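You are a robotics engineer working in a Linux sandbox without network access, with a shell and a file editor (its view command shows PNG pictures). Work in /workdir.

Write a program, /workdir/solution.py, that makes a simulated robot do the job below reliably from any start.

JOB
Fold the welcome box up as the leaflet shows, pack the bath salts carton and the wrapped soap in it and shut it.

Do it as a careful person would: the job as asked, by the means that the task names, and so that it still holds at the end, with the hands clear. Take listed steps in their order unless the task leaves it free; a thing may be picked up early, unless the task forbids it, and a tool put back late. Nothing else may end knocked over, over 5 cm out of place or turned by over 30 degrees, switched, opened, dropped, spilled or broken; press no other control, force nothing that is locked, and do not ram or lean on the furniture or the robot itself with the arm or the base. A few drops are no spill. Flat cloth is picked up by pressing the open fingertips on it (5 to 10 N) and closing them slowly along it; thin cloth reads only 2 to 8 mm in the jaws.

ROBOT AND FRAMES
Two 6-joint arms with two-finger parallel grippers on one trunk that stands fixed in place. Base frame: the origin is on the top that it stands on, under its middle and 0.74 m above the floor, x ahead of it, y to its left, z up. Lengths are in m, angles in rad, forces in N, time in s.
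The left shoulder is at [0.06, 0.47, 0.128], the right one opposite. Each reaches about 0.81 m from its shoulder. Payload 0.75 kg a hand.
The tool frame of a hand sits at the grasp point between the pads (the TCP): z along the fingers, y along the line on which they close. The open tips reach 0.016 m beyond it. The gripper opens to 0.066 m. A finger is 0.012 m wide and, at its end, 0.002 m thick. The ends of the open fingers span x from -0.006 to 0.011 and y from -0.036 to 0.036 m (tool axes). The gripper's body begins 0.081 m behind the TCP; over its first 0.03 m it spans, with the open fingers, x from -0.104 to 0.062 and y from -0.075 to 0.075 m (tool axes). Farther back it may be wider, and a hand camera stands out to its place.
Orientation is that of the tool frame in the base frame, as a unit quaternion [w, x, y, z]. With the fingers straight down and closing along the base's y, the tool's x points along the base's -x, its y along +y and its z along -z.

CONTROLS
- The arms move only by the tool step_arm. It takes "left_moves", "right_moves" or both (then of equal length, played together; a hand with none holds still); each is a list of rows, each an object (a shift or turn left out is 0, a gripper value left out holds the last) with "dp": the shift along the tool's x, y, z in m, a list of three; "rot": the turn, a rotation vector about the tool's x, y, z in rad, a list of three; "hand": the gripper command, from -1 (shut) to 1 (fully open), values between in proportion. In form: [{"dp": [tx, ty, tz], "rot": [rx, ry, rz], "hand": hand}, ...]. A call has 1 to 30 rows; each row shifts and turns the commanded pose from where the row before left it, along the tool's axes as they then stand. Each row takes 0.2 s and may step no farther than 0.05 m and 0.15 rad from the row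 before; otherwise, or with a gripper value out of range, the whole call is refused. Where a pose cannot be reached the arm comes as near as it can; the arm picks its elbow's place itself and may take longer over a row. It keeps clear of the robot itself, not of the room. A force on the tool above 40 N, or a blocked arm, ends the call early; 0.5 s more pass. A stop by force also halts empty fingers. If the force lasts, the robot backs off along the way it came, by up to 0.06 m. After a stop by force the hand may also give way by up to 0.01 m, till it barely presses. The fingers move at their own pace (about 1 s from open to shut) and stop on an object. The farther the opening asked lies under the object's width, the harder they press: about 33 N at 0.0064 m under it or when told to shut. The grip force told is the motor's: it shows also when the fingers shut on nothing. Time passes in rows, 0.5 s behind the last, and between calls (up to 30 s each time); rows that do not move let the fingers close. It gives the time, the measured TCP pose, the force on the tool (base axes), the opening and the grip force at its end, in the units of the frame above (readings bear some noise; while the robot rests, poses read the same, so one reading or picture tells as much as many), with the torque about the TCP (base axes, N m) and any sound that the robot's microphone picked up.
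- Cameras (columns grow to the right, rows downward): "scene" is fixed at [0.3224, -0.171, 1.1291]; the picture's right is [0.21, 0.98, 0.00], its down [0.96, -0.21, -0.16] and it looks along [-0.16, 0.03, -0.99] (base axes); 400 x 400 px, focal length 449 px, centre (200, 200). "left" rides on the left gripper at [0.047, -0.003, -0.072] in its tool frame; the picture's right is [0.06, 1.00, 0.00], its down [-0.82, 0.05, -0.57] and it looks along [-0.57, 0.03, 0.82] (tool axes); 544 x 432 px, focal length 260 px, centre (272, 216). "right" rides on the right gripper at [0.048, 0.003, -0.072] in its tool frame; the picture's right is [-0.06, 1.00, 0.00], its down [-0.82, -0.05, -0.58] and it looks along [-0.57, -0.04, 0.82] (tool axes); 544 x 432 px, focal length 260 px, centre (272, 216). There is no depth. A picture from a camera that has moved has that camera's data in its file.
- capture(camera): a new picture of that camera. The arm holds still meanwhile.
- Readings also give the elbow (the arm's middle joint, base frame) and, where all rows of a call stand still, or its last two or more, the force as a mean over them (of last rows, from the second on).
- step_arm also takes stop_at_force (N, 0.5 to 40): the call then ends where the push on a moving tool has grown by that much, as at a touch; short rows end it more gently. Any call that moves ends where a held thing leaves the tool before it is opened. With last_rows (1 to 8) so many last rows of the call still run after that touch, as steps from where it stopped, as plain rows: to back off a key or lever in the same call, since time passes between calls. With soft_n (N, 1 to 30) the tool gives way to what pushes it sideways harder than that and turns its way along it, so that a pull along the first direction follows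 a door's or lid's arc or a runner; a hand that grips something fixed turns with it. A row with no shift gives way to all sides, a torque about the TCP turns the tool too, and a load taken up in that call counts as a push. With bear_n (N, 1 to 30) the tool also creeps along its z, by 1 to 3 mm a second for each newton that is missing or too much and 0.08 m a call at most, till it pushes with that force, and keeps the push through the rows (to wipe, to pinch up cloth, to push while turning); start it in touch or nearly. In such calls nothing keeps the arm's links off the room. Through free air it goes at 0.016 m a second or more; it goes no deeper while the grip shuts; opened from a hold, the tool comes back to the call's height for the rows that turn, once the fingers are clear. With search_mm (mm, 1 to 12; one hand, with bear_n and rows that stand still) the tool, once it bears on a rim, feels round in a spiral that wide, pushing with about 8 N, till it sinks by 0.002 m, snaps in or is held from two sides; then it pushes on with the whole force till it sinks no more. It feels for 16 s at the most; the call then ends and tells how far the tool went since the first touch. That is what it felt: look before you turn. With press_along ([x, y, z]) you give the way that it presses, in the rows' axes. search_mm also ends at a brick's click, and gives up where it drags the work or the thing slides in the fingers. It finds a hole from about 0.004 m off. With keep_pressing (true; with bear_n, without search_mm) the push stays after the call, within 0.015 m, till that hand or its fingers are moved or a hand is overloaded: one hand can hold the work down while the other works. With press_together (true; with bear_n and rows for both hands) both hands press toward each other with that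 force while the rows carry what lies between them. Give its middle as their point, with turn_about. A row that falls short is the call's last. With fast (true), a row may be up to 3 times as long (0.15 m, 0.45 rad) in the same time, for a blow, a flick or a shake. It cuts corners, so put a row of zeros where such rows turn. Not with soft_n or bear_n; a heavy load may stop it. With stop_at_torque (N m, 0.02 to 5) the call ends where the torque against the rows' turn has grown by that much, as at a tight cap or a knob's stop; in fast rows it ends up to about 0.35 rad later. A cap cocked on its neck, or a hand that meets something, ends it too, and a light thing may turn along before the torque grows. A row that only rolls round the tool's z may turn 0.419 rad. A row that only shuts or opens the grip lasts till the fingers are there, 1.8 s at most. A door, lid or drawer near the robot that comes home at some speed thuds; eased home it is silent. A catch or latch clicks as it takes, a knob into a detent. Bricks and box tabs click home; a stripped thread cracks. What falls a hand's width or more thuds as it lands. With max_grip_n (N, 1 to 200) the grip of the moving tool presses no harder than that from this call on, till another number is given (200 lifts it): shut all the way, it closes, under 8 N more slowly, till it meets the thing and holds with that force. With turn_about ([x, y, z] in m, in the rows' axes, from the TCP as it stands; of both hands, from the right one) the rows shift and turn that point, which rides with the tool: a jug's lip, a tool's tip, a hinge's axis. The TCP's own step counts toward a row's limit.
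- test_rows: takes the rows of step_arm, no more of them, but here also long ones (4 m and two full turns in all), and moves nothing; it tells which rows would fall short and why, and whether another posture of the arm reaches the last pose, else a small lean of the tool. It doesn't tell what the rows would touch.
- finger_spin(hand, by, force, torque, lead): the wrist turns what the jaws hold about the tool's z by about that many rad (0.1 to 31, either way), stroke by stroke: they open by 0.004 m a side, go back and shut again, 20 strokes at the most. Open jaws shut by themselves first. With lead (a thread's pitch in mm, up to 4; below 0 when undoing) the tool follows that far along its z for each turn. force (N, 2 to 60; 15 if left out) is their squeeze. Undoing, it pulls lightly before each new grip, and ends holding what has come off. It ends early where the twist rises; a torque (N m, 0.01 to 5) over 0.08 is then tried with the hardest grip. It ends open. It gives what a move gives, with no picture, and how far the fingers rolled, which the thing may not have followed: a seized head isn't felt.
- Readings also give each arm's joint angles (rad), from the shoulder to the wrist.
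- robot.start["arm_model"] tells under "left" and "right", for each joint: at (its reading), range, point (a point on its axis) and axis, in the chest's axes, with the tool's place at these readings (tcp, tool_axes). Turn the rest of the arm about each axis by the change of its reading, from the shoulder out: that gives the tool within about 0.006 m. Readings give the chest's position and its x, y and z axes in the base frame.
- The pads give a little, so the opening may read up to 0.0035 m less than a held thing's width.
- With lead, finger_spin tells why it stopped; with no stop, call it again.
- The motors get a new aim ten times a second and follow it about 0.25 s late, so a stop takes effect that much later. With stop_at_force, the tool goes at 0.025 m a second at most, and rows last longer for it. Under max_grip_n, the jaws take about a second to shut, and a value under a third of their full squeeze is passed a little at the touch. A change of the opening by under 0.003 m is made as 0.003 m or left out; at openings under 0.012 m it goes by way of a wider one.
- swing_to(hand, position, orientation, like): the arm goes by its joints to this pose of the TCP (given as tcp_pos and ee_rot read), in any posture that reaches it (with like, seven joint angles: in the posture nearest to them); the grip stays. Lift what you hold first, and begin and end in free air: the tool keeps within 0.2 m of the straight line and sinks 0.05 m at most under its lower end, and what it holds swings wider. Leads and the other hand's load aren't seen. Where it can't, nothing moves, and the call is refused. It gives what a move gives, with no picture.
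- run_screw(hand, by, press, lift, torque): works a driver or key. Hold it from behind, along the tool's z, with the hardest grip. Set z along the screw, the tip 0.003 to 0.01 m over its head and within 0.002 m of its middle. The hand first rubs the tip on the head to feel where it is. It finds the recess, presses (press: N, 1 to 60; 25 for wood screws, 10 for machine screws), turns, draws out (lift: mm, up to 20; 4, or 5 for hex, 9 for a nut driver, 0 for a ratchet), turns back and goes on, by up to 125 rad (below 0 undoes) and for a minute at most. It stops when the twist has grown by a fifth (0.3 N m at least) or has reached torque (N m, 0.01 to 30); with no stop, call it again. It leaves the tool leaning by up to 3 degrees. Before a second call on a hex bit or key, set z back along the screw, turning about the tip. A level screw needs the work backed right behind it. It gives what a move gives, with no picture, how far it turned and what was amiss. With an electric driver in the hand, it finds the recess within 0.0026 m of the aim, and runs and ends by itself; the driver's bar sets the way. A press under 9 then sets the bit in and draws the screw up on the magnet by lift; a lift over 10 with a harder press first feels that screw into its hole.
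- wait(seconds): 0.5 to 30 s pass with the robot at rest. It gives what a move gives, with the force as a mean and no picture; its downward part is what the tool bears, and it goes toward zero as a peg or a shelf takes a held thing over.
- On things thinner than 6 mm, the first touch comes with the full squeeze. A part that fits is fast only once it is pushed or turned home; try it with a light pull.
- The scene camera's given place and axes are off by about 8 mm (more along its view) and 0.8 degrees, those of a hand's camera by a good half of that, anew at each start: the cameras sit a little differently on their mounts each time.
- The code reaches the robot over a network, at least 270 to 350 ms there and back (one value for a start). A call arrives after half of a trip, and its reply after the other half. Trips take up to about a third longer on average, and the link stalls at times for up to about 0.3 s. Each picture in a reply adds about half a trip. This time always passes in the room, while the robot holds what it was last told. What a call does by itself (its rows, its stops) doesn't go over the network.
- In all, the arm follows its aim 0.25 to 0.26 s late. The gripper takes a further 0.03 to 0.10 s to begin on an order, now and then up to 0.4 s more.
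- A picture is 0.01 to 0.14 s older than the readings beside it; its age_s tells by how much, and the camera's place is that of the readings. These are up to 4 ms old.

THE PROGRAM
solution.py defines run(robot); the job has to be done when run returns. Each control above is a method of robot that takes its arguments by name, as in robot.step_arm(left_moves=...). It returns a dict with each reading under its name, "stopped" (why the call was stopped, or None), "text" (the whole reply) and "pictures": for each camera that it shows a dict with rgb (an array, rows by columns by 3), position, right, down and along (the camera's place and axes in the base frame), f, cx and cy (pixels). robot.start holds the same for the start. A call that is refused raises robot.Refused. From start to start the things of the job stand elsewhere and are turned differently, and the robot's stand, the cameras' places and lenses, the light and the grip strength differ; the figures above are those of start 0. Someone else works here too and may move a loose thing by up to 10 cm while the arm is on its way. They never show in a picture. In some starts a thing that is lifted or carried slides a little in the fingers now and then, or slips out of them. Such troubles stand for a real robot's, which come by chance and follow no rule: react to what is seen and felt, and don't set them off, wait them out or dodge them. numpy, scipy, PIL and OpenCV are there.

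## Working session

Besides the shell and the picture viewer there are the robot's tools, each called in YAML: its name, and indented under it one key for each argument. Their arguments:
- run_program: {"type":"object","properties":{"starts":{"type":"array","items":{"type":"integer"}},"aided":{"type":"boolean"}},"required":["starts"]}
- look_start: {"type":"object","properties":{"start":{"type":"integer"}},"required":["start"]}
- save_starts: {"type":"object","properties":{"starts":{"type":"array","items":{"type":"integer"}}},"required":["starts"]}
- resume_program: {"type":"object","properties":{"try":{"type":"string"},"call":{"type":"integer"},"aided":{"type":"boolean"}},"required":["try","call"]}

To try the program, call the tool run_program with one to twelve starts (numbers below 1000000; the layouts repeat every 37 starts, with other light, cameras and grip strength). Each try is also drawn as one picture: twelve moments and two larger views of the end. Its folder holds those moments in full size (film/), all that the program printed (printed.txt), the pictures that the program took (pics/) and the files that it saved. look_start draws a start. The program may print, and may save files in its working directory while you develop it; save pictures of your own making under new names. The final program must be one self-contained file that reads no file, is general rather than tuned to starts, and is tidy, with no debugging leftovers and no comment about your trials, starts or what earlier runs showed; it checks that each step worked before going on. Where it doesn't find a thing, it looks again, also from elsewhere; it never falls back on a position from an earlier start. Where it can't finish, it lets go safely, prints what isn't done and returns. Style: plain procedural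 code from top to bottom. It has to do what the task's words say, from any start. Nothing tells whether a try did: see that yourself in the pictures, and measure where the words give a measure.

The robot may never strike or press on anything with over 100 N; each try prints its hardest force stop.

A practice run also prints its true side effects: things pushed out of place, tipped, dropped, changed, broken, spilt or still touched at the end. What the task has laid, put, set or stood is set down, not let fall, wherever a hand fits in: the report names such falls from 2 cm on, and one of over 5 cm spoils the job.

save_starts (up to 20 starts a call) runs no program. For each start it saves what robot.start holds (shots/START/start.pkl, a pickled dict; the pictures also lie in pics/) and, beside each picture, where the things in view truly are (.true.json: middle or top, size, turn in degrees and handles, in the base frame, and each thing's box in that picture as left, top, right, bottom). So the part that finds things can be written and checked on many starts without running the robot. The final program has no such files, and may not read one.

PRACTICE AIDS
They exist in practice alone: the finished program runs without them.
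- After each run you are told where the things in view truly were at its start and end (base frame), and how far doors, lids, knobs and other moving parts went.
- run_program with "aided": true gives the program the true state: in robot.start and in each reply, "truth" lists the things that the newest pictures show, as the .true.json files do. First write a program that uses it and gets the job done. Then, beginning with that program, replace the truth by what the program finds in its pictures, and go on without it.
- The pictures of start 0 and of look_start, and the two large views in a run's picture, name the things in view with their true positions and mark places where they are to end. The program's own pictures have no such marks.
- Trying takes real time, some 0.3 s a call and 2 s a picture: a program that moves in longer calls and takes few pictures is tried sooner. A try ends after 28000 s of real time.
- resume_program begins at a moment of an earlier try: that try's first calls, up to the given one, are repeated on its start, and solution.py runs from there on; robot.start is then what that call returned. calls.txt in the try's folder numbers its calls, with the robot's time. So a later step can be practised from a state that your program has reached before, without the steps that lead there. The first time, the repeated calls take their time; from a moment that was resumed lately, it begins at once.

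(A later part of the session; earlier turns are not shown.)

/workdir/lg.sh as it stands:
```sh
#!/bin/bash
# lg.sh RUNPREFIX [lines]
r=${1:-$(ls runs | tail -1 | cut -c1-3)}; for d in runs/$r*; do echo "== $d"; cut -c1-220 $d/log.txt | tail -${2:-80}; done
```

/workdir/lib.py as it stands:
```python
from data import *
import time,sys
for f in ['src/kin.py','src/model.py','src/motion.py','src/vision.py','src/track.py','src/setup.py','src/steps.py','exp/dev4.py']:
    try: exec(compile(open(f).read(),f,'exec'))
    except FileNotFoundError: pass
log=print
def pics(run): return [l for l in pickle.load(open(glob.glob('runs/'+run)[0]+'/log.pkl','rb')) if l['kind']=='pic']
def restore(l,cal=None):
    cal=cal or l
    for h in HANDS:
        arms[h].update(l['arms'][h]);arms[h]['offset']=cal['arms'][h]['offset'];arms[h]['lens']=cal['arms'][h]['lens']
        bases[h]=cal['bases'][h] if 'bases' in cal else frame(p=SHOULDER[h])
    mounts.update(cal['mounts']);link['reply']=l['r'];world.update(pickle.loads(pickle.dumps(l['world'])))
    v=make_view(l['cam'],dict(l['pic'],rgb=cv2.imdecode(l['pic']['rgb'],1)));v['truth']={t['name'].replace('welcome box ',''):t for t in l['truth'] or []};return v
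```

```bash
cd /workdir && cat src/steps.py | head -620
```

```text
# ---------------------------------------------------------------- handling the card
# A state is a pose of the box, taken from where it now lies, with its fold angles.
# The poses of a way are in the box's frame. Each hand works at the end of the box that is nearer to it.

HEEL = np.array([0.0085, 0, 0.016])
NARROW = 0.002
HERE = np.eye(4)
SIDE_WALL = ("outer", "rim", "inner")
EARS = ("front ear", "back ear")


def side_of(hand):
    return 1 if (hand == "left") == (world["facing"] > 0) else -1


def sided(name, hand):
    return name + ("+" if side_of(hand) > 0 else "-")


def latched(hand):
    return world["tabs"][hand] >= 2


def begun(hand):
    return world["angles"][sided("outer", hand)] > 25


def state(pose=HERE, **angles):
    return pose, dict(world["angles"], **angles)


def sweep(start, end, step=10):
    return np.linspace(start, end, int(abs(end - start) / step) + 2)


def leaning(place, side, lean, azimuth, roll=0, point=TIP):
    """The tool standing on a place and leaning out over one end of the box."""
    out = np.array([side * cos(azimuth), sin(azimuth), 0])
    z = -out * sin(lean) - EZ * cos(lean)
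    return tool_pose(place, z, rot(z * np.radians(side * roll)) @ (out * cos(lean) - EZ * sin(lean)), point)


def plan(hand, options, states, gap, box=None, things=None):
    box = world["box"] if box is None else box
    return best_way(hand, [(cost, box @ np.array(poses), label) for cost, poses, label in options],
                    [box_points(box @ pose, angles) for pose, angles in states], gap,
                    surroundings(hand) if things is None else things)


def watch(hand):
    """Bring the hand to where its camera has the box in view."""
    side = side_of(hand)
    options = [(0.004 * abs(azimuth + 30) + far, [leaning([side * far * cos(azimuth), far * sin(azimuth), 0.13 + far / 2], side, 25, azimuth)], None)
               for azimuth in (-30, -15, 0, 20) for far in (0.17, 0.22, 0.28)]
    _, Q, _ = plan(hand, options, [state()], FULL_GAP, things=surroundings(hand) + [0, 0, 0, 0.02])
    try:
        travel(hand, REST[hand] if Q is None else Q[0])
    except Trouble:
        rest(hand)


def look(worked=()):
    """Measure the box's place and folds; those just worked on may have come to any angle."""
    for hand in HANDS:
        if not arms[hand]["at work"]:
            watch(hand)
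    fixed = {sided(name, hand) for hand in HANDS for name in SIDE_WALL + EARS if latched(hand)}
    world["angles"].update(dict.fromkeys(fixed, 90.0))
    doubts = {name: 100 if name in worked else 15 for name, angle in world["angles"].items()
              if name not in fixed and (angle or name in worked)}
    views, expected = take_views(), world["angles"]
    for attempt in range(4):
        if attempt == 2:
            views, world["angles"] = views[:2] + overview(), expected
            seek_box(views)
        fit_box(views, dict.fromkeys(doubts, 100) if attempt == 3 else doubts)
        if agreement(views) > (0.53, 0.42, 0.5, 0.33)[attempt]:
            return views
    raise Trouble("the box is not in sight")


def approach(hand, options, states, gap):
    """Bring the hand to the start of the best way and see that the box is still there; gives the way's label."""
    _, Q, label = plan(hand, options, states, gap)
    if Q is None:
        raise NoRoom("no room for the %s hand" % hand)
    travel(hand, Q[0], gap)
    if not arms[other(hand)]["at work"] and agreement([take_view(other(hand)), take_view("scene")]) < 0.25:
        raise Trouble("the box is no longer where it was")
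    arms[hand]["at work"] = True
    return label


def follow(hand, poses, step=0.015):
    move(hand, [world["box"] @ T for T in poses], step)


def work_card(hand, way):
    """Follow poses, each with its opening, while the card slides between the fingers."""
    for T, gap in way:
        for attempt in range(3):
            try:
                move(hand, [world["box"] @ T], 0.008, None if gap == arms[hand]["gap"] else gap)
                break
            except Trouble as trouble:
                if "left the tool" not in str(trouble) or attempt == 2:
                    raise


def pinches(panel, spots, states):
    """Ways to lead a panel through states, pinched at one of the spots (cost, x, y, heading) on the flat blank."""
    frames = [pose @ panel_frames(angles)[panel] for pose, angles in states]
    middle = 2 * CARD if panel.startswith("outer") else CARD / 2
    options = []
    for cost, x, y, heading in spots:
        z = np.array([cos(heading), sin(heading), 0])
        for flip in (1, -1):
            grasp = tool_pose([x, y, middle], z, flip * np.cross(EZ, z))
            poses = [F @ grasp for F in frames]
            options.append((cost, [drawn_back(poses[0], 0.05), *poses, drawn_back(poses[-1], 0.05)], grasp))
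    return options


def pinch(hand, panel, spots, states, gap=0.04):
    arms[hand]["holds"] = panel, approach(hand, pinches(panel, spots, states), states[:1] + states, gap)
    lead(hand, states[:1])
    shut, least = (0.0025, 0.0042) if panel.startswith("outer") else (0, 0.0004)
    set_gap(hand, shut)
    if felt_gap(hand) < least:
        raise Trouble("the %s hand missed the card" % hand)


def lead(hand, states):
    panel, grasp = arms[hand]["holds"]
    follow(hand, [pose @ panel_frames(angles)[panel] @ grasp for pose, angles in states])
    world["angles"] = dict(states[-1][1])


def let_set(seconds=2):
    """Give an overbent crease time to take its set."""
    act("wait", seconds=seconds)


def let_go(hand):
    """Ease off, open and draw back; a stop on the way is no reason to stay."""
    arm = arms[hand]
    for _ in range(3):
        if not arm["at work"]:
            return
        with suppress(Trouble):
            if arm["push"].any():
                move(hand, [shifted(aim(hand), z=0 if "holds" in arm else 0.004)], 0.002, push=np.zeros(3))
            if arm.pop("holds", None):
                set_gap(hand, max(arm["gap"], 0.032))
            move(hand, [drawn_back(aim(hand), 0.055)], 0.02)
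            arm["at work"] = False
    if arm["at work"]:
        raise Trouble("the %s hand cannot get clear" % hand)


def let_go_both():
    for hand in sorted(HANDS, key=lambda hand: arms[hand]["push"].any()):
        let_go(hand)


def presses(hand, spots, azimuths, leans=(20, 30, 39)):
    """Ways to put the fingertips on flat card; fingers that lean farther can catch in it."""
    side = side_of(hand)
    return [(0.05 * k, [shifted(T, z=0.05), T], T) for k, (x, y) in enumerate(spots) for azimuth in azimuths for lean in leans
            for roll in (0, 75) for T in [leaning([side * x, y, CARD], side, lean, azimuth, roll, HEEL)]]


def hold_down(hand, states, leans=(30, 20)):
    """Pin the box to the table by this hand's side wall: press on it while it lies flat, pinch it once it stands."""
    side = side_of(hand)
    if latched(hand):
        spots = [(0.1 * k, side * (0.113 + lean / 7500), -lean / 1200, 90 + side * (90 - lean)) for k, lean in enumerate(leans)]
        pinch(hand, sided("outer", hand), spots, states, 0.032)
        bear(hand, 7)
    elif begun(hand):
        raise NoRoom("the %s hand has nothing to hold the box by" % hand)
    else:
        T = approach(hand, presses(hand, [(0.125, 0), (0.165, -0.02)], (0, -25)), states, NARROW)
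        press_on(hand, world["box"] @ T, 8)


# ---------------------------------------------------------------- the front and back walls

def station():
    """Where the box is made up: midway between the arms, with room for the lid behind it."""
    ahead = world["clutter"][abs(world["clutter"][:, 1]) < 0.25, 0].min(initial=1.0)
    return on_table(0.26 if world["facing"] else np.clip(ahead - 0.17, 0.177, 0.19), 0, world["facing"] - np.pi / 2)


def away_from(goal, distance, turn):
    offset = inv(goal) @ world["box"]
    return np.linalg.norm(offset[:2, 3]) > distance or abs(yaw_of(offset)) > np.radians(turn)


def card_room(poses, angles, all_lifted=False):
    """The card's room to the robot's feet, under which it passes unless lifted, and to the clutter, at poses (x, y, yaw)."""
    points = box_points(HERE, angles)
    points = points[points[:, 2] < 0.06][::3]
    feet, clutter = from_map(world["room"], placed(poses, points)).transpose(2, 0, 1)
    return np.c_[feet[:, (points[:, 2] > 0.003) | all_lifted].min(1), clutter.min(1)]


def front_spots(hand, leans=range(-20, 50, 10)):
    side = side_of(hand)
    return [(0.003 * abs(lean), side * 0.045, -0.093, 90 + side * lean) for lean in leans]


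def overhang(box, hand):
    return -inland(apply(box, [side_of(hand) * 0.045, -0.093, 0]))


def rising():
    return [state(front=angle) for angle in (20, 40, 65, 90, 115)]


def edge_place():
    """A hand and a place at the table's edge, to which the blank can slide, where that hand can raise the front wall."""
    best, states = (-np.inf, None, None), rising()
    for hand in HANDS:
        out = (overhang(world["box"], hand) - 0.036) * np.cos(world["facing"])
        shifts = [(out, y) for y in sorted(np.arange(-0.15, 0.16, 0.015), key=abs)]
        for shift in [(0, 0)] + shifts if abs(out) < 0.014 else shifts:
            box, cost = shifted(world["box"], *shift), 0.3 * any(shift) + 2 * abs(shift[1])
            way_in = card_room(np.linspace(flat_pose(box), [station()[0, 3], *flat_pose(box)[1:]], 12), states[3][1])
            room = min(way_in[:, 0].min() / 0.02, way_in[0, 1] / 0.02, 1)
            if room > 0.2 and room - cost > best[0]:
                ease, _, _ = plan(hand, pinches("front", front_spots(hand, range(-20, 70, 10)), states), states[:1] + states,
                                  FULL_GAP, box, scenery())
                best = max(best, (min(ease, room) - cost, hand, box), key=lambda way: way[0])
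    if best[1] is None:
        raise Trouble("no place to take hold of the front wall")
    return best[1:]


def slide(goal):
    """Draw the flat blank along the table under two shut fingertips."""
    shift = (inv(world["box"]) @ goal)[:3, 3] * 1.1
    ways = {}
    for hand in HANDS:
        azimuth = np.degrees(np.arctan2(shift[1], side_of(hand) * shift[0]))
        ways[hand] = [(cost + 0.005 * abs(off), poses + [shifted(T, *shift), shifted(poses[0], *shift)], T) for off in (0, -35, 35, -70, 70)
                      for cost, poses, T in presses(hand, [(0.04, 0.035), (0.04, 0.15)], (azimuth + off, azimuth + off + 180), [35])[::2]]
    hand = max(HANDS, key=lambda hand: plan(hand, ways[hand], [state()], NARROW, things=scenery())[0])
    rest(other(hand))
    press_on(hand, world["box"] @ approach(hand, ways[hand], [state()], NARROW), 13)
    move(hand, [shifted(aim(hand), *world["box"][:3, :3] @ shift)], 0.012)
    world["box"] = goal


def raise_front():
    """Slide the front wall out over the table's edge; once it is there, pinch it and bend it up."""
    hand, goal = edge_place()
    if clear_way([world["box"], goal]):
        return
    if away_from(goal, 0.001, 1):
        return slide(goal)
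    rest(other(hand))
    pinch(hand, "front", front_spots(hand, range(-20, 70, 10)), rising(), FULL_GAP)
    lead(hand, [state(front=angle) for angle in [*sweep(20, 115, 6), *sweep(110, 65, 6)]])


def tipping():
    """The floor tipped up and over the back wall, which stays on the table."""
    return [state(turn_about(PANELS["back"]["pivot"], EX, -np.radians(angle)), back=angle,
                  front=np.interp(angle, (100, 140), (90, 120)) - angle) for angle in range(0, 141, 5)]


def back_presses(hand):
    return presses(hand, [(0.06, 0.104), (0.06, 0.125)], (0, 10, 20, 30, 45, 60))


def tipping_ease(box, hand):
    """How freely this hand could tip the floor there while the other holds the back wall down."""
    states, things = [state()] + tipping()[::4], scenery()
    ease, Q, _ = plan(hand, pinches("front", front_spots(hand), states), states[:1] + states, 0.035, box, things)
    if Q is None:
        return ease
    things = np.concatenate([things] + [arm_balls(hand, q, 0) for q in Q[2:8]])
    return min(ease, plan(other(hand), back_presses(other(hand)), states[1:7:5], NARROW, box, things)[0])


def route_to(goal):
    """The arc to a place (x, y, yaw) that leaves the box most room, or None where there is too little."""
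    straight, angles = np.linspace(flat_pose(world["box"]), goal, 13), state(front=85)[1]
    bulge = sin(np.linspace(0, 180, 13))[:, None]

    def score(bends):
        room = card_room((straight + bulge * bends[:, None]).reshape(-1, 3), angles).reshape(len(bends), -1)
        return -np.exp(-room / 0.005).mean(1) - np.linalg.norm(bends * [1, 1, 0.1], axis=1)

    route = straight + bulge * search(score, (0, 0, 0), (0.08, 0.08, 0.6), (0.02, 0.02, 0.15), 3)[0]
    room = card_room(route, angles).min(1)
    return [on_table(*pose) for pose in route] if room.min() > min(room[0], 0) - 0.003 else None


def tipping_place():
    """A hand and a place, here or as near as can be, with room to tip the floor over."""
    here = flat_pose(world["box"])
    places = np.r_[[here], flat_pose(station()) + np.mgrid[-0.2:0.2:0.01, -0.2:0.2:0.01, -0.63:0.64:0.07].reshape(3, -1).T]
    room = np.concatenate([card_room(part, state(front=90)[1], True).min(1) for part in np.array_split(places, 30)])
    merit = 15 * np.minimum(room, 0.016) - np.linalg.norm((places - here) * [1, 1, 0.1], axis=1)
    merit[0] += 0.03
    merit[(room < 0.002) | (inland(places) < 0)] = -np.inf
    best = (-np.inf, None, None)
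    while merit.max() > -np.inf and best[0] < 0.5:
        place, staying = places[merit.argmax()], merit.argmax() == 0
        box, route = on_table(*place), route_to(place)
        if route:
            best = max(best, *[(tipping_ease(box, hand) + 0.35 * staying, hand, box) for hand in HANDS], key=lambda way: way[0])
        judged = 0.005 if staying else 0.02 if route else 0.04
        merit[np.linalg.norm((places - place) * [1, 1, 0.2], axis=1) < judged] = -np.inf
    if best[1] is None:
        raise NoRoom("no room to fold the back wall")
    return best[1:]


def carry(goal):
    """Pinch the front wall and slide the box to a place, or as far toward it as one hand can."""
    box, upright, route = world["box"], max(world["angles"]["front"], 85), route_to(flat_pose(goal))
    if not route:
        raise NoRoom("no room to move the box")
    if clear_way(route):
        return

    def way(count):
        return [state()] + [state(inv(box) @ pose, front=upright) for pose in route[:count]] + [state(inv(box) @ route[count - 1])]

    def merit(choice):
        hand, count = choice
        some = way(count)[::2]
        return 0.22 * count + plan(hand, pinches("front", front_spots(hand), some), some[:1] + some, 0.035, things=scenery())[0]

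    hand, count = max(product(HANDS, (13, 9, 5)), key=merit)
    rest(other(hand))
    pinch(hand, "front", front_spots(hand), way(count)[::2], 0.035)
    lead(hand, way(count))
    world["box"] = route[count - 1]


def steer(hand, goal):
    """Shift the pinched box until it is seen at a place close by."""
    for _ in range(3):
        if away_from(goal, 0.003, 1):
            move(hand, [goal @ inv(world["box"]) @ aim(hand)], 0.005)
            world["box"] = goal
            look()
    if away_from(goal, 0.008, 3):
        raise Trouble("the box does not follow the %s hand" % hand)


def fold_back():
    """Crease the back wall by tipping the floor over it, at a place with room for that."""
    hand, goal = tipping_place()
    if away_from(goal, 0.03, 8):
        return carry(goal)
    if clear_way([world["box"], goal]):
        return
    holder, states, there = other(hand), tipping(), inv(world["box"]) @ goal
    rest(holder)
    pinch(hand, "front", front_spots(hand), [state()] + [(there @ pose, angles) for pose, angles in states[::4]], 0.035)
    lead(hand, [state(front=angle) for angle in sweep(world["angles"]["front"], 90, 6)])
    steer(hand, goal)
    panel, grasp = arms[hand]["holds"]
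    swept = [arm_balls(hand, inverse(hand, world["box"] @ pose @ panel_frames(angles)[panel] @ grasp), 0) for pose, angles in states[:21:4]]
    _, Q, T = plan(holder, back_presses(holder), states[:21:20], NARROW, things=np.concatenate([surroundings(holder)] + swept))
    if Q is None:
        raise NoRoom("no room to hold the back wall down")
    travel(holder, Q[0], NARROW)
    arms[holder]["at work"] = True
    press_on(holder, world["box"] @ T, 8)
    lead(hand, states[:21])
    bear(hand, 6)
    move(holder, [drawn_back(aim(holder), 0.05)], push=np.zeros(3))
    let_go(holder)
    rest(holder)
    lead(hand, states[21:])
    let_set()
    push_down(hand, 0)  # a floor that is pushed down on its way back shoves the box along
    lead(hand, [(shifted(pose, z=0.004 * (angles["back"] > 60)), angles) for pose, angles in states[::-1]])
    world["angles"].update(back=62, lid=5)
    lead(hand, [state(front=angle) for angle in [*sweep(90, 120, 6), *sweep(114, 62, 6)]])


def pushing(panel, side, angles, first, last, face=-1):
    """The way of shut fingertips that push a panel round its crease, from a first to a last touch (x, y, lean, azimuth)."""
    way = []
    for angle, (x, y, lean, azimuth) in zip(angles, np.linspace(first, last, len(angles))):
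        F = panel_frames(state(**{panel: angle})[1])[panel]
        T = leaning(apply(F, [side * x, y, CARD * (face > 0)]), side, lean, azimuth)
        T = shifted(T, *face * F[:3, 2] * (abs(F[:3, 2] @ T[:3, :2]) @ [0.0085, 0.003]))
        way.append(shifted(T, z=max(0.013 - apply(T, TIP)[2], 0)))
    return way


def push_over(hand, panel, bend, touches, behind=0.0, farther=()):
    """Push a panel well past square, and farther until it resists, so that it springs back to about square."""
    side, now = side_of(hand), world["angles"][panel]
    angles, options = sweep(now - 24, bend, 8), []
    for k, (first, last) in enumerate(touches):
        way = pushing(panel, side, angles, first, last)
        back = [T for T, angle in zip(way, angles) if angle > 64][::-1]
        way.insert(0, shifted(way[0], y=behind))
        options.append((0.03 * k, [drawn_back(way[0], 0.05)] + way, (way, back, last)))
    way, back, last = approach(hand, options, [state(**{panel: max(angle, now)}) for angle in [now, now, *angles]], NARROW)
    follow(hand, way, 0.025)
    free = felt_force(hand)[2]
    for T in pushing(panel, side, farther, last, last):
        if felt_force(hand)[2] - free < 9:
            follow(hand, [T])
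    let_set(3)
    follow(hand, back, 0.025)
    world["angles"][panel] = 88
    let_go(hand)


def square_front(hand):
    touches = [((0.035, -0.102, *first), (0.035, -0.102, *last))
               for first in ((45, -50), (45, -30), (36, -60)) for last in ((30, -10), (22, -10))]
    hold_down(other(hand), [state(), state(front=150)])
    push_over(hand, "front", 144, touches, farther=range(146, 165, 2))
    world["angles"].update({sided("front ear", each): -9 for each in HANDS})


def straighten_front(hand):
    states = [state(front=angle) for angle in sweep(world["angles"]["front"], 88, 6)]
    hold_down(other(hand), states)
    pinch(hand, "front", front_spots(hand), states, 0.035)
    lead(hand, states)


def fold_front_ear(hand):
    side, ear = side_of(hand), sided("front ear", hand)
    wall, now = world["angles"]["front"], world["angles"][ear]
    over = [state(front=np.interp(angle, (now, now + 35), (wall, 82)), **{ear: angle}) for angle in sweep(now, 150)]
    back = [state(front=np.interp(angle, (88, 150), (88.5, 82)), **{ear: angle}) for angle in sweep(140, 88)]
    hold_down(other(hand), [state()])
    pinch(hand, ear, [(0.01 * abs(lean), side * 0.12, -0.083, 90 + side * lean) for lean in range(-10, 30, 10)], over + back, 0.035)
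    lead(hand, over)
    let_set()
    lead(hand, back)
    let_go(hand)


def fold_back_ear(hand):
    touches = [((0.123, 0.088, *first), (0.123, 0.076, *last))
               for first in ((45, 0), (38, 10), (54, -10), (36, -5), (34, -15)) for last in ((45, -20), (45, -45), (26, -35))]
    hold_down(other(hand), [state()])
    push_over(hand, sided("back ear", hand), 150, touches, behind=0.022)


# ---------------------------------------------------------------- the side walls

# The inner fingertip's way under the flat side wall (or astride a half-folded one), over the ears and down inside:
# distance from the box's middle (mm), height (mm), lean (degrees), opening (mm).
# It rises at the end, which lifts the tabs over the floor.
FROM_FLAT = [(235, 50, 45, 2), (215, 14, 45, 2), (168, 12, 45, 2), (160, 32, 45, 2), (146, 53, 45, 2), (126, 70, 42, 2),
             (105, 82, 38, 2), (90, 92, 33, 28), (80, 100, 27, 55), (66, 96, 22, 55), (53, 87, 18, 55), (44, 73, 15, 58)]
FROM_HALF = [(117, 109, 35, 62), (88, 68, 35, 62), (70, 68, 30, 58), (55, 66, 24, 56)]
INSIDE = [(41, 58, 13, 58), (40, 45, 12, 53), (44, 31, 8, 46), (56, 20, 2, 33), (67, 16, -3, 23), (73, 17, -3, 16),
          (78, 20, -2, 10), (81, 22, 0, 4.5)]


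def side_pose(side, tilt, out, height, lean=0, gap=0, y=-13):
    place = np.array([side * (out + cos(lean) * gap / 2), y, height - sin(lean) * gap / 2]) / 1000
    return tool_pose(place, [-side * sin(lean), tilt, -cos(lean)], EY)


def rolls(hand):
    """The box rolled onto its other end, so that a fingertip can slip under this hand's side wall."""
    side = side_of(hand)
    return [turn_about(np.array([-side * 0.0857, 0, 0]), -side * EY, np.radians(angle)) for angle in (0, 5, 10, 15)]


def hold_back_wall(hand):
    """Stand the back wall up by its ear and bear down on that."""
    side, ear, angles = side_of(hand), sided("back ear", hand), world["angles"]
    up = [state(back=angle, **{ear: np.interp(angle, (angles["back"], 92), (angles[ear], 90))}) for angle in sweep(angles["back"], 94.5, 6)]
    pinch(hand, ear, [(0.01 * abs(lean - 40), side * 0.115, 0.085, -90 - side * lean) for lean in range(30, 50, 5)],
          up + [(pose, up[-1][1]) for pose in rolls(other(hand))], 0.035)
    lead(hand, up)
    bear(hand, 7)


def lean_lid_back(hand):
    """Bend the lid back, so that its wings are out of the side walls' way."""
    now, options = world["angles"]["lid"], []
    angles = sweep(now + 14, -36)
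    for k, touch in enumerate(product([0.03], [0.205], (40, 30, 52), (-45, -60, -30))):
        way = pushing("lid", side_of(hand), angles, touch, touch, 1)
        options.append((0.03 * k, [drawn_back(way[0], 0.05)] + way, way))
    way = approach(hand, options, [state(lid=min(angle, now)) for angle in [now, *angles]], NARROW)
    follow(hand, way)
    let_set()
    follow(hand, way[:1:-1])
    world["angles"]["lid"] = -16
    let_go(hand)


def press_till_click(hand, most):
    for more in np.arange(3, most + 1, 3) - arms[hand]["push"][2]:
        if not latched(hand):
            push_down(hand, more)


def press_tabs_home(hand):
    """Press on the rim of a side wall that stays shut but has not clicked."""
    T = side_pose(side_of(hand), 0.2, 83.3, 59, y=0)
    world["pressed"] = True
    approach(hand, [(0, [drawn_back(T, 0.04), T], None)], [state()], 0)
    press_on(hand, world["box"] @ T, 10)
    press_till_click(hand, 21)
    world["tabs"][hand] += 0.7  # tabs that stay silent under three such presses are home already


def fold_side(hand):
    """Stand a side wall up, roll it in over the ears and lock its tabs in the floor."""
    side, holder = side_of(hand), other(hand)
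    world.update(locking=hand, pressed=False)
    if latched(holder):
        hold_down(holder, [state(pose) for pose in rolls(hand)], (11, 20))
    else:
        hold_back_wall(holder)
    if world["angles"]["lid"] + world["angles"]["back"] > 83:
        lean_lid_back(hand)
    flat = not begun(hand)
    rows, options = (FROM_FLAT if flat else FROM_HALF) + INSIDE, []
    for k, (tilt, roll) in enumerate(((0.2, 0), (-0.1, 1.2), (-0.2, 1.3))):
        way = [(side_pose(side, np.interp(lean, (18, 33), (0.2, tilt)), out, height, lean, gap)
                @ turn_about(TIP, side * EZ, np.interp(out, (117, 165), (0, roll))), gap / 1000) for out, height, lean, gap in rows]
        options.append((0.05 * k, [T for T, _ in way], way))
    if flat:
        lead(holder, [state(pose) for pose in rolls(hand)])
    way = approach(hand, options, [state()], rows[0][3] / 1000)
    if flat:
        follow(hand, [T for T, _ in way[1:3]])
        lead(holder, [state(pose) for pose in rolls(hand)[::-1]])
    work_card(hand, way[3 if flat else 1:-len(INSIDE)])
    if not latched(holder):
        push_down(holder, 0)  # a back wall that leans in would be in the rim's way
        lead(holder, [state(back=91.5)])
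    work_card(hand, way[-len(INSIDE):])
    if felt_gap(hand) > 0.009:
        set_gap(hand, 0.04)
        raise Trouble("the side wall did not close")
    world["angles"].update({sided(name, hand): 90.0 for name in SIDE_WALL})
    if not latched(holder):
        let_go(holder)
    follow(hand, [side_pose(side, 0.2, 83.3, 8)], 0.002)
    press_till_click(hand, 12)
    move(hand, [true_pose(hand)], push=np.zeros(3))
    set_gap(hand, 0.04)
    move(hand, [drawn_back(aim(hand), 0.02)])
    let_go(hand)


# ---------------------------------------------------------------- the carton and the soap

SEATS = {SALTS: (-0.03, 0.004), SOAP: (0.032, 0.004)}
OVER_WALL = 0.078


def packed(name, slack=0.0):
    """Whether an item lies in the box, clear of where the wings and the tuck flap go."""
    if name not in world["items"]:
        return False
    corners = apply(inv(world["box"]) @ world["items"][name], block_corners(item_block(name)))
    return (abs(corners[:, :2] - [0, 0.005]) - slack < [0.07, 0.055]).all()


def find_item(name):
    if not any(note_item(views, name) for views in look_round()):
        raise Trouble("the %s is not in sight" % name)


def lifted(pose, height):
    """Higher up, and a little away from the lid."""
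    return shifted(pose, *world["box"][:3, :3] @ [0, -0.1 * height, height])


def routes_to(name, goals):
    """Free routes (cost, poses) for an item to any of the goals (cost, pose), the lower the better."""
    start, routes = world["items"][name], []
    things = np.r_[scenery(), item_balls(name), balls(box_points(world["box"], world["angles"]))]
    side = np.sign((inv(world["box"]) @ start)[0, 3])

    def room(poses):
        return min(block_distance(pose, item_block(name), things) for pose in poses)

    for (cost, goal), turn, low in product(goals, (0, np.pi), (0.032, OVER_WALL)):
        end = goal @ frame(rz(turn))
        above = lifted(end, OVER_WALL)
        ways = [(0, [lifted(end, low)])]
        for far, forward_by in ((0.18, 0.02), (0.26, 0.02), (0.2, 0.05)):
            beside = shifted(end, *world["box"][:3, :3] @ [side * far, -forward_by, 0])
            ways.append((far / 3, [shifted(beside, z=low), shifted(beside, z=OVER_WALL), above]))
        for extra, stops in ways:
            way = lines([shifted(start, z=low)] + stops, 0.025)
            if room(way) > min(0.01, room([start, above]) - 0.005):
                routes.append((cost + extra + 3 * low + 0.002 * len(way), [start, *way, end]))
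    return routes


def carries(name, routes):
    """Ways to take an item by its long sides and carry it along one of the routes."""
    options = []
    for cost, route in routes:
        poses = np.array([shifted(route[0], z=0.07), *route, lifted(route[-1], OVER_WALL)])
        for lean, flip in product((0, -5, 5, -12, 12, -20, 20), (1, -1)):
            grasp = tool_pose([-0.006 * np.sign(lean), 0, 0.005 - ITEMS[name][2] / 2], [sin(lean), 0, -cos(lean)], flip * EX)
            options.append((cost + 0.004 * abs(lean), poses @ grasp, (grasp, route)))
    return options
```

```bash
cd /workdir && sed -n 620,880p src/steps.py; cat src/main.py
```

```text
def gripping(hand):
    return link["reply"][hand + "_grasp_force"] > 4


def reach_for(name, goals):
    """Bring a hand over an item that it can carry to one of the goals; gives the hand, the item's pose, the grasp and the route."""
    size, card = ITEMS[name], box_points(HERE, world["angles"])
    lid = balls(apply(world["box"], card[card[:, 2] > 0.062] * [1.2, 1, 1]))
    for _ in range(2):
        start, options = world["items"][name], carries(name, routes_to(name, goals))
        for hand in HANDS:
            rest(hand)
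        ways = {hand: best_way(hand, options, [apply(world["box"], card)], size[1], np.r_[surroundings(hand, name), lid])
                for hand in HANDS}
        hand = max(HANDS, key=lambda hand: ways[hand][0])
        _, Q, label = ways[hand]
        if Q is None:
            raise NoRoom("no room to pick up the %s" % name)
        travel(hand, Q[0])
        world["items"][name], fit = find_block([take_view(hand), take_view("scene")], name, size, start, 0.03)
        if fit < 0.3:
            break
        if abs(yaw_of(inv(start) @ world["items"][name])) < 0.25:
            return hand, world["items"].pop(name), *label
    del world["items"][name]
    raise Trouble("the %s is no longer where it was" % name)


def put(name, goals):
    """Pick an item up, carry it low, and set it down at one of the goals."""
    (hand, seen, grasp, route), size = reach_for(name, goals), ITEMS[name]
    arms[hand]["at work"] = True
    move(hand, [shifted(seen, z=0.04) @ grasp, seen @ grasp])
    set_gap(hand, size[1] - 0.005)
    if not gripping(hand) or felt_gap(hand) > size[1] + 0.004:
        set_gap(hand, FULL_GAP)
        raise Trouble("the %s hand missed the %s" % (hand, name))
    try:
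        move(hand, [pose @ grasp for pose in route[1:-1] + [shifted(route[-1], z=0.01)]], 0.026)
    except Trouble:
        if gripping(hand):
            reached = np.argmin([np.linalg.norm(pose @ grasp - aim(hand)) for pose in route])
            move(hand, [pose @ grasp for pose in route[reached::-1]])
            set_gap(hand, FULL_GAP)
        raise
    move(hand, [route[-1] @ grasp], 0.003)
    set_gap(hand, size[1] + 0.006)
    move(hand, [lifted(route[-1], OVER_WALL) @ grasp])
    arms[hand]["at work"] = False
    world["items"][name] = shifted(on_table(*flat_pose(route[-1])), z=size[2] / 2)


def set_aside(name, near, kept_clear):
    """Lay an item down within easy reach, close to a pose and away from the given balls."""
    places = plane(near[:2, 3], 0.36, 0.03).reshape(-1, 3) + EZ * ITEMS[name][2] / 2
    things = np.r_[scenery(), item_balls(name), kept_clear]
    reach = cdist(places[:, :2], [SHOULDER[hand][:2] for hand in HANDS]).min(1)
    free = (cdist(places, things[:, :3]) - things[:, 3]).min(1) > 0.075
    free &= (inland(places) > 0.08) & (abs(reach - 0.33) < 0.12) & (abs(places[:, 1]) < 0.42)
    goals = [(np.linalg.norm(place - near[:3, 3]), frame(near[:3, :3], place)) for place in places[free]]
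    put(name, sorted(goals, key=lambda goal: goal[0])[:12:3])


def clear_way(poses):
    """Set aside an item that lies where the card goes along these poses or on to the station; tells if there was one."""
    if all(map(latched, HANDS)):
        return False
    blank = box_points(HERE, dict(world["angles"], front=0))[::3] * [1.15, 1, 0]
    swept = balls(np.concatenate([apply(pose, blank) for pose in lines(poses + [station()], 0.03)]))
    for name, pose in world["items"].items():
        if block_distance(pose, item_block(name), swept) < 0.012:
            set_aside(name, pose, swept[::2])
            return True
    return False


def free_item(name):
    """Make room round an item that the box hems in: lean the lid back, or move the box away and fetch the item out."""
    hand = HANDS[int(world["items"][name][1, 3] < 0)]
    if world["angles"]["lid"] + world["angles"]["back"] > 81:
        hold_down(other(hand), [state()])
        lean_lid_back(hand)
    elif not away_from(station(), 0.05, 15):
        carry(station() @ frame(p=(-0.1 * side_of(hand), 0, 0)))
    else:
        set_aside(name, station() @ on_table(0.22 * side_of(hand), 0, np.pi / 2), balls(box_points(station(), world["angles"])))
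        carry(station())


def pack(name):
    """Lay an item at a free end of the box."""
    x, y = SEATS[name]
    seats = [world["box"] @ frame(ry(-np.sign(at) * 0.08) @ rz(np.pi / 2), (at, y, CARD + ITEMS[name][2] / 2 + 0.002)) for at in (x, -x)]
    try:
        put(name, [(0, max(seats, key=lambda seat: min(block_distance(seat, item_block(name), item_balls(name)), 0.008)))])
    except NoRoom:
        free_item(name)


# ---------------------------------------------------------------- the lid

def fold_wing(hand):
    side, wing, angles = side_of(hand), sided("wing", hand), world["angles"]
    over = [state(lid=np.interp(angle, (20, 90), (angles["lid"], -8)), tuck=angles["tuck"] - 35 * (angle > 115), **{wing: angle})
            for angle in sweep(angles[wing], 135)]
    back = [state(lid=-8, **{wing: angle}) for angle in sweep(125, 80)]
    hold_down(other(hand), [state()])
    pinch(hand, wing, [(0.01 * abs(lean - 30), side * 0.11, 0.192, -90 - side * lean) for lean in range(10, 50, 10)], over + back[2:])
    lead(hand, over)
    let_set()
    lead(hand, back)
    let_go(hand)


def fold_tuck(hand):
    side, angles = side_of(hand), world["angles"]
    over = [state(tuck=angle, lid=np.interp(angle, (60, 123), (angles["lid"], -29))) for angle in sweep(angles["tuck"], 123)]
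    back = [state(tuck=angle, lid=np.interp(angle, (75, 123), (-3, -29))) for angle in sweep(115, 75)]
    hold_down(other(hand), [state()])
    pinch(hand, "tuck", [(0.01 * abs(lean - 40), side * 0.015, 0.257, -90 - side * lean) for lean in range(30, 55, 5)], over + back)
    lead(hand, over)
    let_set()
    lead(hand, back)
    let_go(hand)


def squeeze_wing(hand):
    """Squeeze a wing flat onto the lid from the side, so that it stays turned in past square."""
    side, wing, options = side_of(hand), sided("wing", hand), []
    lid = panel_frames(world["angles"])["lid"]
    for lean in (15, 25, 35):
        for flip in (1, -1):
            way = []
            for angle in sweep(world["angles"][wing] - 12, 169, 14):
                behind = np.interp(angle, (100, 150), (0.014, 0))
                gap = 0.032 * sin(angle) + CARD + behind
                place = [side * (0.0775 + 0.032 * cos(angle)), 0.174, gap / 2 - behind]
                way.append((lid @ tool_pose(place, [-side * cos(lean), -sin(lean), 0], flip * EY), gap))
            options.append((0.01 * abs(lean - 25), [drawn_back(way[0][0], 0.04)] + [T for T, _ in way], way))
    hold_down(other(hand), [state()])
    way = approach(hand, options, [state()], 0.05)
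    work_card(hand, way)
    let_set()
    work_card(hand, way[-2:0:-1])
    world["angles"][wing] = 99
    let_go(hand)


def closing(side, flip, tilt):
    """The open hand's way that brings the lid over, turns the tuck flap in behind the front wall and presses both home."""
    def astride(behind, before):
        z = np.cross(unit(behind - before), EX) * cos(tilt) - side * EX * sin(tilt)
        return tool_pose((behind + before) / 2, z, flip * EX), np.linalg.norm(behind - before)

    def spot(panel, y, lid, tuck):
        return apply(panel_frames(state(lid=lid, tuck=tuck)[1])[panel], [0, y, 0])

    tuck = world["angles"]["tuck"]
    over = [(lid, tuck) for lid in sweep(min(world["angles"]["lid"] - 4, 45), 52, 14)]
    tucking = [(52, tuck), (52, 90), (55, 112), (62, 114), (67, 112), (71, 104)]
    home = [(74, 98), (80, 95), (85, 92), (88, 90), (90, 90), (91.5, 90)]
    way = [astride(tip, tip - FULL_GAP * np.array([0, cos(8), -sin(8)])) for tip in [spot("lid", 0.2086, *each) for each in over]]
    way += [astride(spot("lid", 0.1926, *each), spot("tuck", 0.2526, *each)) for each in tucking]
    way += [astride(tip, tip - 0.05 * EY) for tip in [spot("lid", 0.1976, *each) for each in home]]
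    return way, [state(lid=lid, tuck=tuck) for lid, tuck in over[:1] + over + tucking + home]


def shut_lid(hand):
    side, holder, options = side_of(hand), other(hand), []
    rims = [(0.01 * abs(lean - 45), [drawn_back(T, 0.05), T], T) for lean in (38, 45, 52) for flip in (1, -1)
            for T in [tool_pose([-side * 0.084, -0.01, 0.0585], [side * sin(lean), 0, -cos(lean)], flip * EY)]]
    press_on(holder, world["box"] @ approach(holder, rims, [state()], 0), 7)
    for flip in (1, -1):
        for tilt in (8, 16, 24):
            way, states = closing(side, flip, tilt)
            options.append((0.005 * tilt, [drawn_back(way[0][0], 0.06)] + [T for T, _ in way], way))
    work_card(hand, approach(hand, options, states, FULL_GAP))
    let_set()
    world["angles"].update(dict.fromkeys(("lid", "tuck", "wing+", "wing-"), 90.0))
    let_go(hand)


# ---------------------------------------------------------------- the job

def next_step(tries):
    """The first thing that is not yet as the leaflet shows it: its name, what it changes, its step and argument."""
    angles = world["angles"]

    def short(fold, good, enough):
        return angles[fold] < (good if tries[fold] < 2 else enough)

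    def in_turn(name):
        return HANDS[tries[name] % 2]

    tray = all(map(latched, HANDS))
    if tray and angles["lid"] + angles["back"] > 176:
        return None
    for name in ITEMS:
        if name not in world["items"] and (tray or tries[name + " found"] < 2):
            return name + " found", [], find_item, name
        if tray and not packed(name, 0.006 * (tries[name + " packed"] - 1)):
            return name + " packed", [name], pack, name
    ears_flat = max(angles[sided(ear, hand)] for ear in EARS for hand in HANDS) < 30
    if angles["front"] < 30 and ears_flat:
        return "front wall up", ["front"], raise_front
    if angles["back"] < 50 and ears_flat:
        return "back wall up", ["front", "back"], fold_back
    if away_from(station(), *((0.008, 3) if world.get("cramped") else (0.025, 8))) and angles["lid"] < 30:
        return "box between the arms", [], carry, station()
    if short("front", 82, 60) and ears_flat:
        return "front", ["front"], square_front, in_turn("front")
    for hand in HANDS:
        for ear, step in zip(EARS, (fold_front_ear, fold_back_ear)):
            if short(sided(ear, hand), 72, 62) and all(latched(each) or not begun(each) for each in HANDS):
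                return sided(ear, hand), [sided(ear, hand)], step, hand
    if abs(angles["front"] - 88) > 3 and not any(map(latched, HANDS)) and tries["front square"] < 2 + tries[sided("side wall", "left")]:
        return "front square", ["front"], straighten_front, in_turn("front square")
    for hand in HANDS:
        folds = [sided(name, hand) for name in SIDE_WALL]
        if not latched(hand):
            standing = angles[folds[0]] > 83 and not world.get("pressed")
            return sided("side wall", hand), folds, press_tabs_home if standing else fold_side, hand
    for hand in HANDS:
        if angles[sided("wing", hand)] < 55:
            return sided("wing crease", hand), [sided("wing", hand), "lid"], fold_wing, hand
    if short("tuck", 55, 40):
        return "tuck", ["tuck", "lid"], fold_tuck, in_turn("tuck")
    for hand in HANDS:
        if short(sided("wing", hand), 89, 84) or not tries[sided("wing", hand)]:
            return sided("wing", hand), [sided("wing", hand), "lid"], squeeze_wing, hand
    return "lid shut", ["lid"], shut_lid, in_turn("lid shut")


def do_job(tries):
    while step := next_step(tries):
        name, changed, action, *arguments = step
        tries[name] += 1
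        if tries[name] > (14 if name.endswith("wall up") else 7):
            raise Trouble(name)
        aboard = {item: inv(world["box"]) @ pose for item, pose in world["items"].items()
                  if tries[item + " packed"] and packed(item, 0.03) and item not in changed}
        try:
            world["cramped"] = False
            action(*arguments)
        except Trouble as trouble:
            print("%s: %s" % (name, trouble))
            world["cramped"] = isinstance(trouble, NoRoom)
        let_go_both()
        views = look(changed)
        for item in list(world["items"]):
            if item in aboard:
                world["items"][item] = world["box"] @ aboard[item]
            if not note_item(views, item, 0.55 if item in aboard else 0.28) and item in changed:
                del world["items"][item]


def run(robot):
    try:
        raise_arms(robot)
        get_ready()
        do_job(Counter())
        print("The box is folded, packed and shut.")
    except Trouble as trouble:
        print("Not done: %s." % trouble)
        with suppress(Trouble):
            let_go_both()
```

```bash
cd /workdir && ./lg.sh 079_start156 200 | tail -90
```

```text
== runs/079_start156
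60 ready [ 0.138 -0.231 -1.061] edge -0.075 {'b': array([ 0.157,  0.14 , -1.351]), 'w': array([0.294, 0.098, 0.029])}
60 #0 front wall up t=80 cpu=13 p22
79   look 0.49 (139,-230,-61) err(-0,0,0) F=0
79 #1 front wall up t=118 cpu=17 p27
97   look 0.50 (139,-230,-61) err(-0,0,0) F=0
97 #2 front wall up t=148 cpu=21 p32
117   look 0.51 (-37,-192,-69) err(0,-1,0) F=0/0
117 #3 front wall up t=177 cpu=23 p37
127   FORCE right [5.5, -2.7, 18.8]
140   look 0.50 (-37,-191,-69) err(-0,-1,-0) F=69/55
140 #4 back wall up t=222 cpu=25 p42
163   look 0.51 (69,-161,-118) err(0,0,-0) F=59/60 B=0/-0
163 #5 back wall up t=265 cpu=29 p47
202   look 0.51 (69,-162,-118) err(-1,-0,1) F=59/59 B=68
202 #6 box between the arms t=337 cpu=33 p52
220   look 0.47 (189,-2,-90) err(-1,-0,-0)
220 #7 front left t=369 cpu=35 p57
254   look 0.49 (189,-4,-90) err(-0,-1,1) F=94/92 fe+=-20/-17 fe-=-20/-17
254 #8 front ear- left t=420 cpu=37 p62
271   FORCE left [-2.6, 12.1, 7.7]
285   look 0.50 (189,-4,-90) err(-0,-1,0) F=89/88 fe-=83/82
285 #9 back ear- left t=472 cpu=40 p67
315   look 0.50 (189,-6,-91) err(0,-1,0) be-=85/85
315 #10 front ear+ right t=521 cpu=42 p72
345   look 0.50 (189,-7,-91) err(-0,-1,0) fe+=80/82
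345 #11 back ear+ right t=572 cpu=45 p77
373   look 0.51 (188,-5,-91) err(-0,-0,0) be+=84/84
373 #12 side wall- left t=620 cpu=47 p82
414   ! ['stopped in row 1 (left hand): the held thing left the tool; the commanded pose is now the ']
438   look 0.42 (164,-8,-94) err(-1,3,-0) B=81 L=-6 fe+=76/81 o-=86/52 r-=105/31 i-=100/75
438 #13 box between the arms t=719 cpu=51 p87
456   look 0.46 (190,-5,-91) err(0,-0,-0) B=73 o-=84/50 r-=107/31 i-=100/75
456 #14 front square left t=747 cpu=54 p92
484   look 0.48 (189,-6,-91) err(0,-1,0) F=90 o-=79/50 r-=107/31 i-=101/75
484 #15 side wall- left t=784 cpu=57 p97
513   FORCE left [-2.7, 7.8, 12.1]
514   FORCE left [-3.0, 4.0, 16.1]
515   ! ['stopped in row 1 (left hand): the held thing left the tool; the commanded pose is now the ']
516   ! ['stopped in row 1 (left hand): the held thing left the tool; the commanded pose is now the ']
542   look 0.49 (164,-4,-92) err(0,0,0) F=84 B=76 L=-8 o-=50/52 r-=50/30 i-=58/77
542 #16 box between the arms t=875 cpu=61 p102
560   look 0.51 (188,2,-90) err(-0,-1,0) r-=48/30 i-=58/76
560 #17 front square right t=904 cpu=65 p107
560   PRINT front square: the left hand has nothing to hold the box by do_job straighten_front hold_down 
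565   look 0.50 (188,2,-90) err(-0,-1,0) F=83 r-=48/30 i-=58/76
565 #18 front square left t=911 cpu=68 p110
592   look 0.52 (187,1,-90) err(0,-1,0) F=89 r-=48/30 i-=60/76
592 #19 side wall- left t=947 cpu=71 p115
648   look 0.42 (169,5,-85) err(-0,3,0) B=81 L=-14 fe+=74/81 fe-=83/88 be-=81/85 o-=50/52 r-=66/31 i-=42/77
648 #20 side wall- left t=1034 cpu=78 p120
701 Traceback (most recent call last):
  File "solution.py", line 2066, in run
    raise_arms(robot);get_ready();main(Counter())
                                  ~~~~^^^^^^^^^^^
  File "solution.py", line 2070, in main
    def main(tries): do_job(tries)
                     ~~~~~~^^^^^^^
  File "solution.py", line 1986, in do_job
    views = look(changed)
  File "solution.py", line 2042, in look
    v=_look(worked,*a,**k);report(v,worked);return v
  File "solution.py", line 1198, in look
    raise Trouble("the box is not in sight")
<run_path>.Trouble: the box is not in sight
```

```bash
cd /workdir && python3 mv.py 079_start156 373 440; cat mv.py
```

```text
374 625 st  r tip(149,-85,216) e(-1,-0,1) F(-1,0,0) g35.0/0
375 627 sw  r tip(110,-33,159) e(-1,0,-0) F(2,-0,-1) g35.0/0
376 629 sw  r tip(89,24,88) e(-1,0,0) F(3,-1,-0) g35.0/0
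379 632 st  r tip(87,39,39) e(1,1,-1) F(0,1,1) g35.0/0
380 633 st  r tip(87,39,39) e(1,0,-1) F(0,-1,1) g1.1/24
381 635 st  r tip(84,24,31) e(0,2,4) F(2,0,8) g1.1/24
382 636 st  r tip(84,26,30) e(1,4,2) F(0,2,16) g1.1/24
383 638 st  l tip(-145,-84,218) e(1,0,3) F(1,-0,1) g1.5/0
384 639 sw  l tip(-53,-14,177) e(-0,0,-1) F(-3,-0,-0) g1.5/0
385 643 st  l tip(-27,91,139) e(3,-5,1) F(-3,-3,0) g1.5/0
386 646 wa 
387 649 st  l tip(-30,37,147) e(-0,-0,-1) F(4,2,-0) g1.5/0
388 650 st  l tip(-58,11,185) e(-3,-1,-6) F(2,0,-1) g1.5/0
389 652 st  r tip(92,25,28) e(1,3,1) F(-3,2,6) g1.1/24
390 653 sw  l tip(-87,6,261) e(1,-2,-1) F(2,1,1) g1.5/0
391 655 sw  l tip(-179,8,167) e(-0,-1,-1) F(3,1,1) g1.5/0
392 657 sw  l tip(-226,-20,124) e(-0,-0,-1) F(2,2,0) g1.5/0
393 659 sw  l tip(-240,-21,121) e(-0,0,-0) F(2,3,0) g1.5/0
394 660 sw  l tip(-236,-13,50) e(-0,-0,0) F(-1,-2,0) g1.5/0
395 663 st  l tip(-172,-12,7) e(-3,1,-4) F(-7,-2,4) g1.1/0
396 664 st  l tip(-169,-14,8) e(0,-1,-4) F(-3,-2,-0) g1.5/0 r tip(85,21,25) e(2,-1,-2) F(5,-0,11) g1.1/24
397 666 st  l tip(-162,-13,30) e(-1,-0,-1) F(-1,-0,-2) g1.5/0
398 668 st  l tip(-148,-13,52) e(-1,0,-0) F(-1,-1,-1) g1.5/0
399 670 st  l tip(-127,-12,68) e(-0,1,-1) F(-0,0,-2) g1.5/0
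400 671 st  l tip(-107,-14,82) e(-1,-1,0) F(-2,-2,-0) g1.5/0
401 673 st  l tip(-103,-13,84) e(-1,0,-0) F(-3,-1,-1) g27.5/0
402 674 st  l tip(-105,-13,86) e(-0,-0,-1) F(1,0,-2) g54.8/0
403 675 st  l tip(-93,-12,86) e(-1,1,-0) F(-4,-0,1) g54.8/0
404 677 st  l tip(-80,-12,78) e(-1,1,-0) F(-4,-1,-0) g54.8/0
405 678 st  l tip(-73,-11,66) e(-1,2,1) F(-4,-1,1) g57.4/0
406 679 st  r tip(84,21,24) e(1,-1,-3) F(2,-0,2) g1.1/25
407 680 st  r tip(84,25,28) e(0,2,-1) F(-0,-0,0) g1.1/24
408 681 st  l tip(-70,-12,53) e(-0,1,1) F(-3,-0,-0) g57.4/0
409 682 st  l tip(-66,-13,41) e(-0,0,1) F(-4,1,2) g54.6/0
410 684 st  l tip(-66,-13,29) e(1,-0,1) F(-2,-0,1) g46.2/0
411 686 st  l tip(-72,-13,20) e(1,-0,1) F(-4,-1,0) g33.4/0
412 687 st  l tip(-77,-13,18) e(1,0,1) F(-2,-0,-0) g24.2/1
413 688 st  l tip(-80,-12,18) e(1,1,1) F(5,2,1) g16.3/3
414 690 st  l tip(-83,-12,21) e(-0,1,0) F(-0,0,-1) g9.2/3
415 691 st 
416 692 st  l tip(-83,-13,17) e(0,-0,-5) F(3,-0,-0) g5.7/5
417 693 st  r tip(82,25,30) e(-1,1,1) F(-0,0,0) g31.9/0
418 695 st  r tip(83,-13,76) e(-1,0,6) F(-1,0,-2) g31.9/0
419 697 st  l tip(-82,-12,7) e(1,1,-1) F(-2,0,10) g6.2/6
420 698 st 
421 699 st 
422 700 st  l tip(-82,-13,3) e(1,0,-5) F(3,1,14) g5.9/6
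423 701 st 
424 702 st  l tip(-81,-12,3) e(1,0,0) F(-7,-2,11) g5.9/6
425 704 st  l tip(-81,-10,3) e(1,3,-0) F(-7,-1,10) g38.9/0
426 705 st  l tip(-81,-17,16) e(1,-1,-6) F(1,0,-3) g40.7/1
427 706 st  l tip(-81,-28,71) e(1,-1,-6) F(-0,-1,-3) g40.7/2
428 708 st  l tip(-81,-29,72) e(1,-2,-4) F(0,0,-2) g65.6/0
429 710 sw  l tip(-108,-56,153) e(-0,1,-1) F(4,-0,-0) g65.6/0
430 712 sw  l tip(-146,-84,215) e(1,1,-0) F(3,-1,1) g65.6/0
431 713 st  r tip(81,-14,80) e(-3,-1,10) F(-1,1,-0) g66.0/0
432 714 sw  r tip(130,-9,120) e(2,0,-0) F(-3,-1,-0) g66.0/0
433 716 sw  r tip(139,-43,196) e(-1,-0,-0) F(-0,-0,-1) g66.0/0
434 718 sw  r tip(164,-84,287) e(-1,1,0) F(-1,-0,-2) g66.0/0
435 719 sw  r tip(147,-86,215) e(0,-1,-0) F(-1,-1,2) g66.0/0
439 725 sw  r tip(191,27,267) e(-0,0,0) F(-1,-0,-2) g66.0/0
440 727 sw  r tip(247,70,330) e(-0,-0,-1) F(0,0,-2) g66.0/0
# mv.py RUN a b : tip places (box frame), forces for calls a..b
exec(open('lib.py').read())
L=pickle.load(open(glob.glob('runs/'+sys.argv[1]+'*')[0]+'/log.pkl','rb'));a,b=int(sys.argv[2]),int(sys.argv[3]);prev={}
for l in L:
    if 'world' in l and l['n']<=b: S=l;bases.update(l['bases'])
    if l['kind']=='move':
        if a<=l['n']<=b:
            s=''
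            for h in HANDS:
                if h in prev and np.allclose(prev[h][0],l['aim'][h]) and abs(prev[h][1]-l['r'][h+'_finger_gap'])<5e-4 and np.linalg.norm(prev[h][2]-l['r'][h+'_contact_force'])<4: continue
                link['reply']=l['r'];arms[h]['offset']=S['arms'][h]['offset'];B=inv(S['world']['box']);T=B@true_pose(h);A=B@forward(h,l['aim'][h])
                s+=' %s tip(%.0f,%.0f,%.0f) e(%.0f,%.0f,%.0f) F(%.0f,%.0f,%.0f) g%.1f/%.0f'%(h[0],*apply(T,TIP)*1e3,*(apply(T,TIP)-apply(A,TIP))*1e3,*B[:3,:3]@l['r'][h+'_contact_force'],l['r'][h+'_finger_gap']*1e3,l['r'][h+'_grasp_force'])
            print(l['n'],'%.0f'%l['r']['time'],l['name'][:2],s)
        prev={h:(l['aim'][h],l['r'][h+'_finger_gap'],np.array(l['r'][h+'_contact_force'])) for h in HANDS}
```

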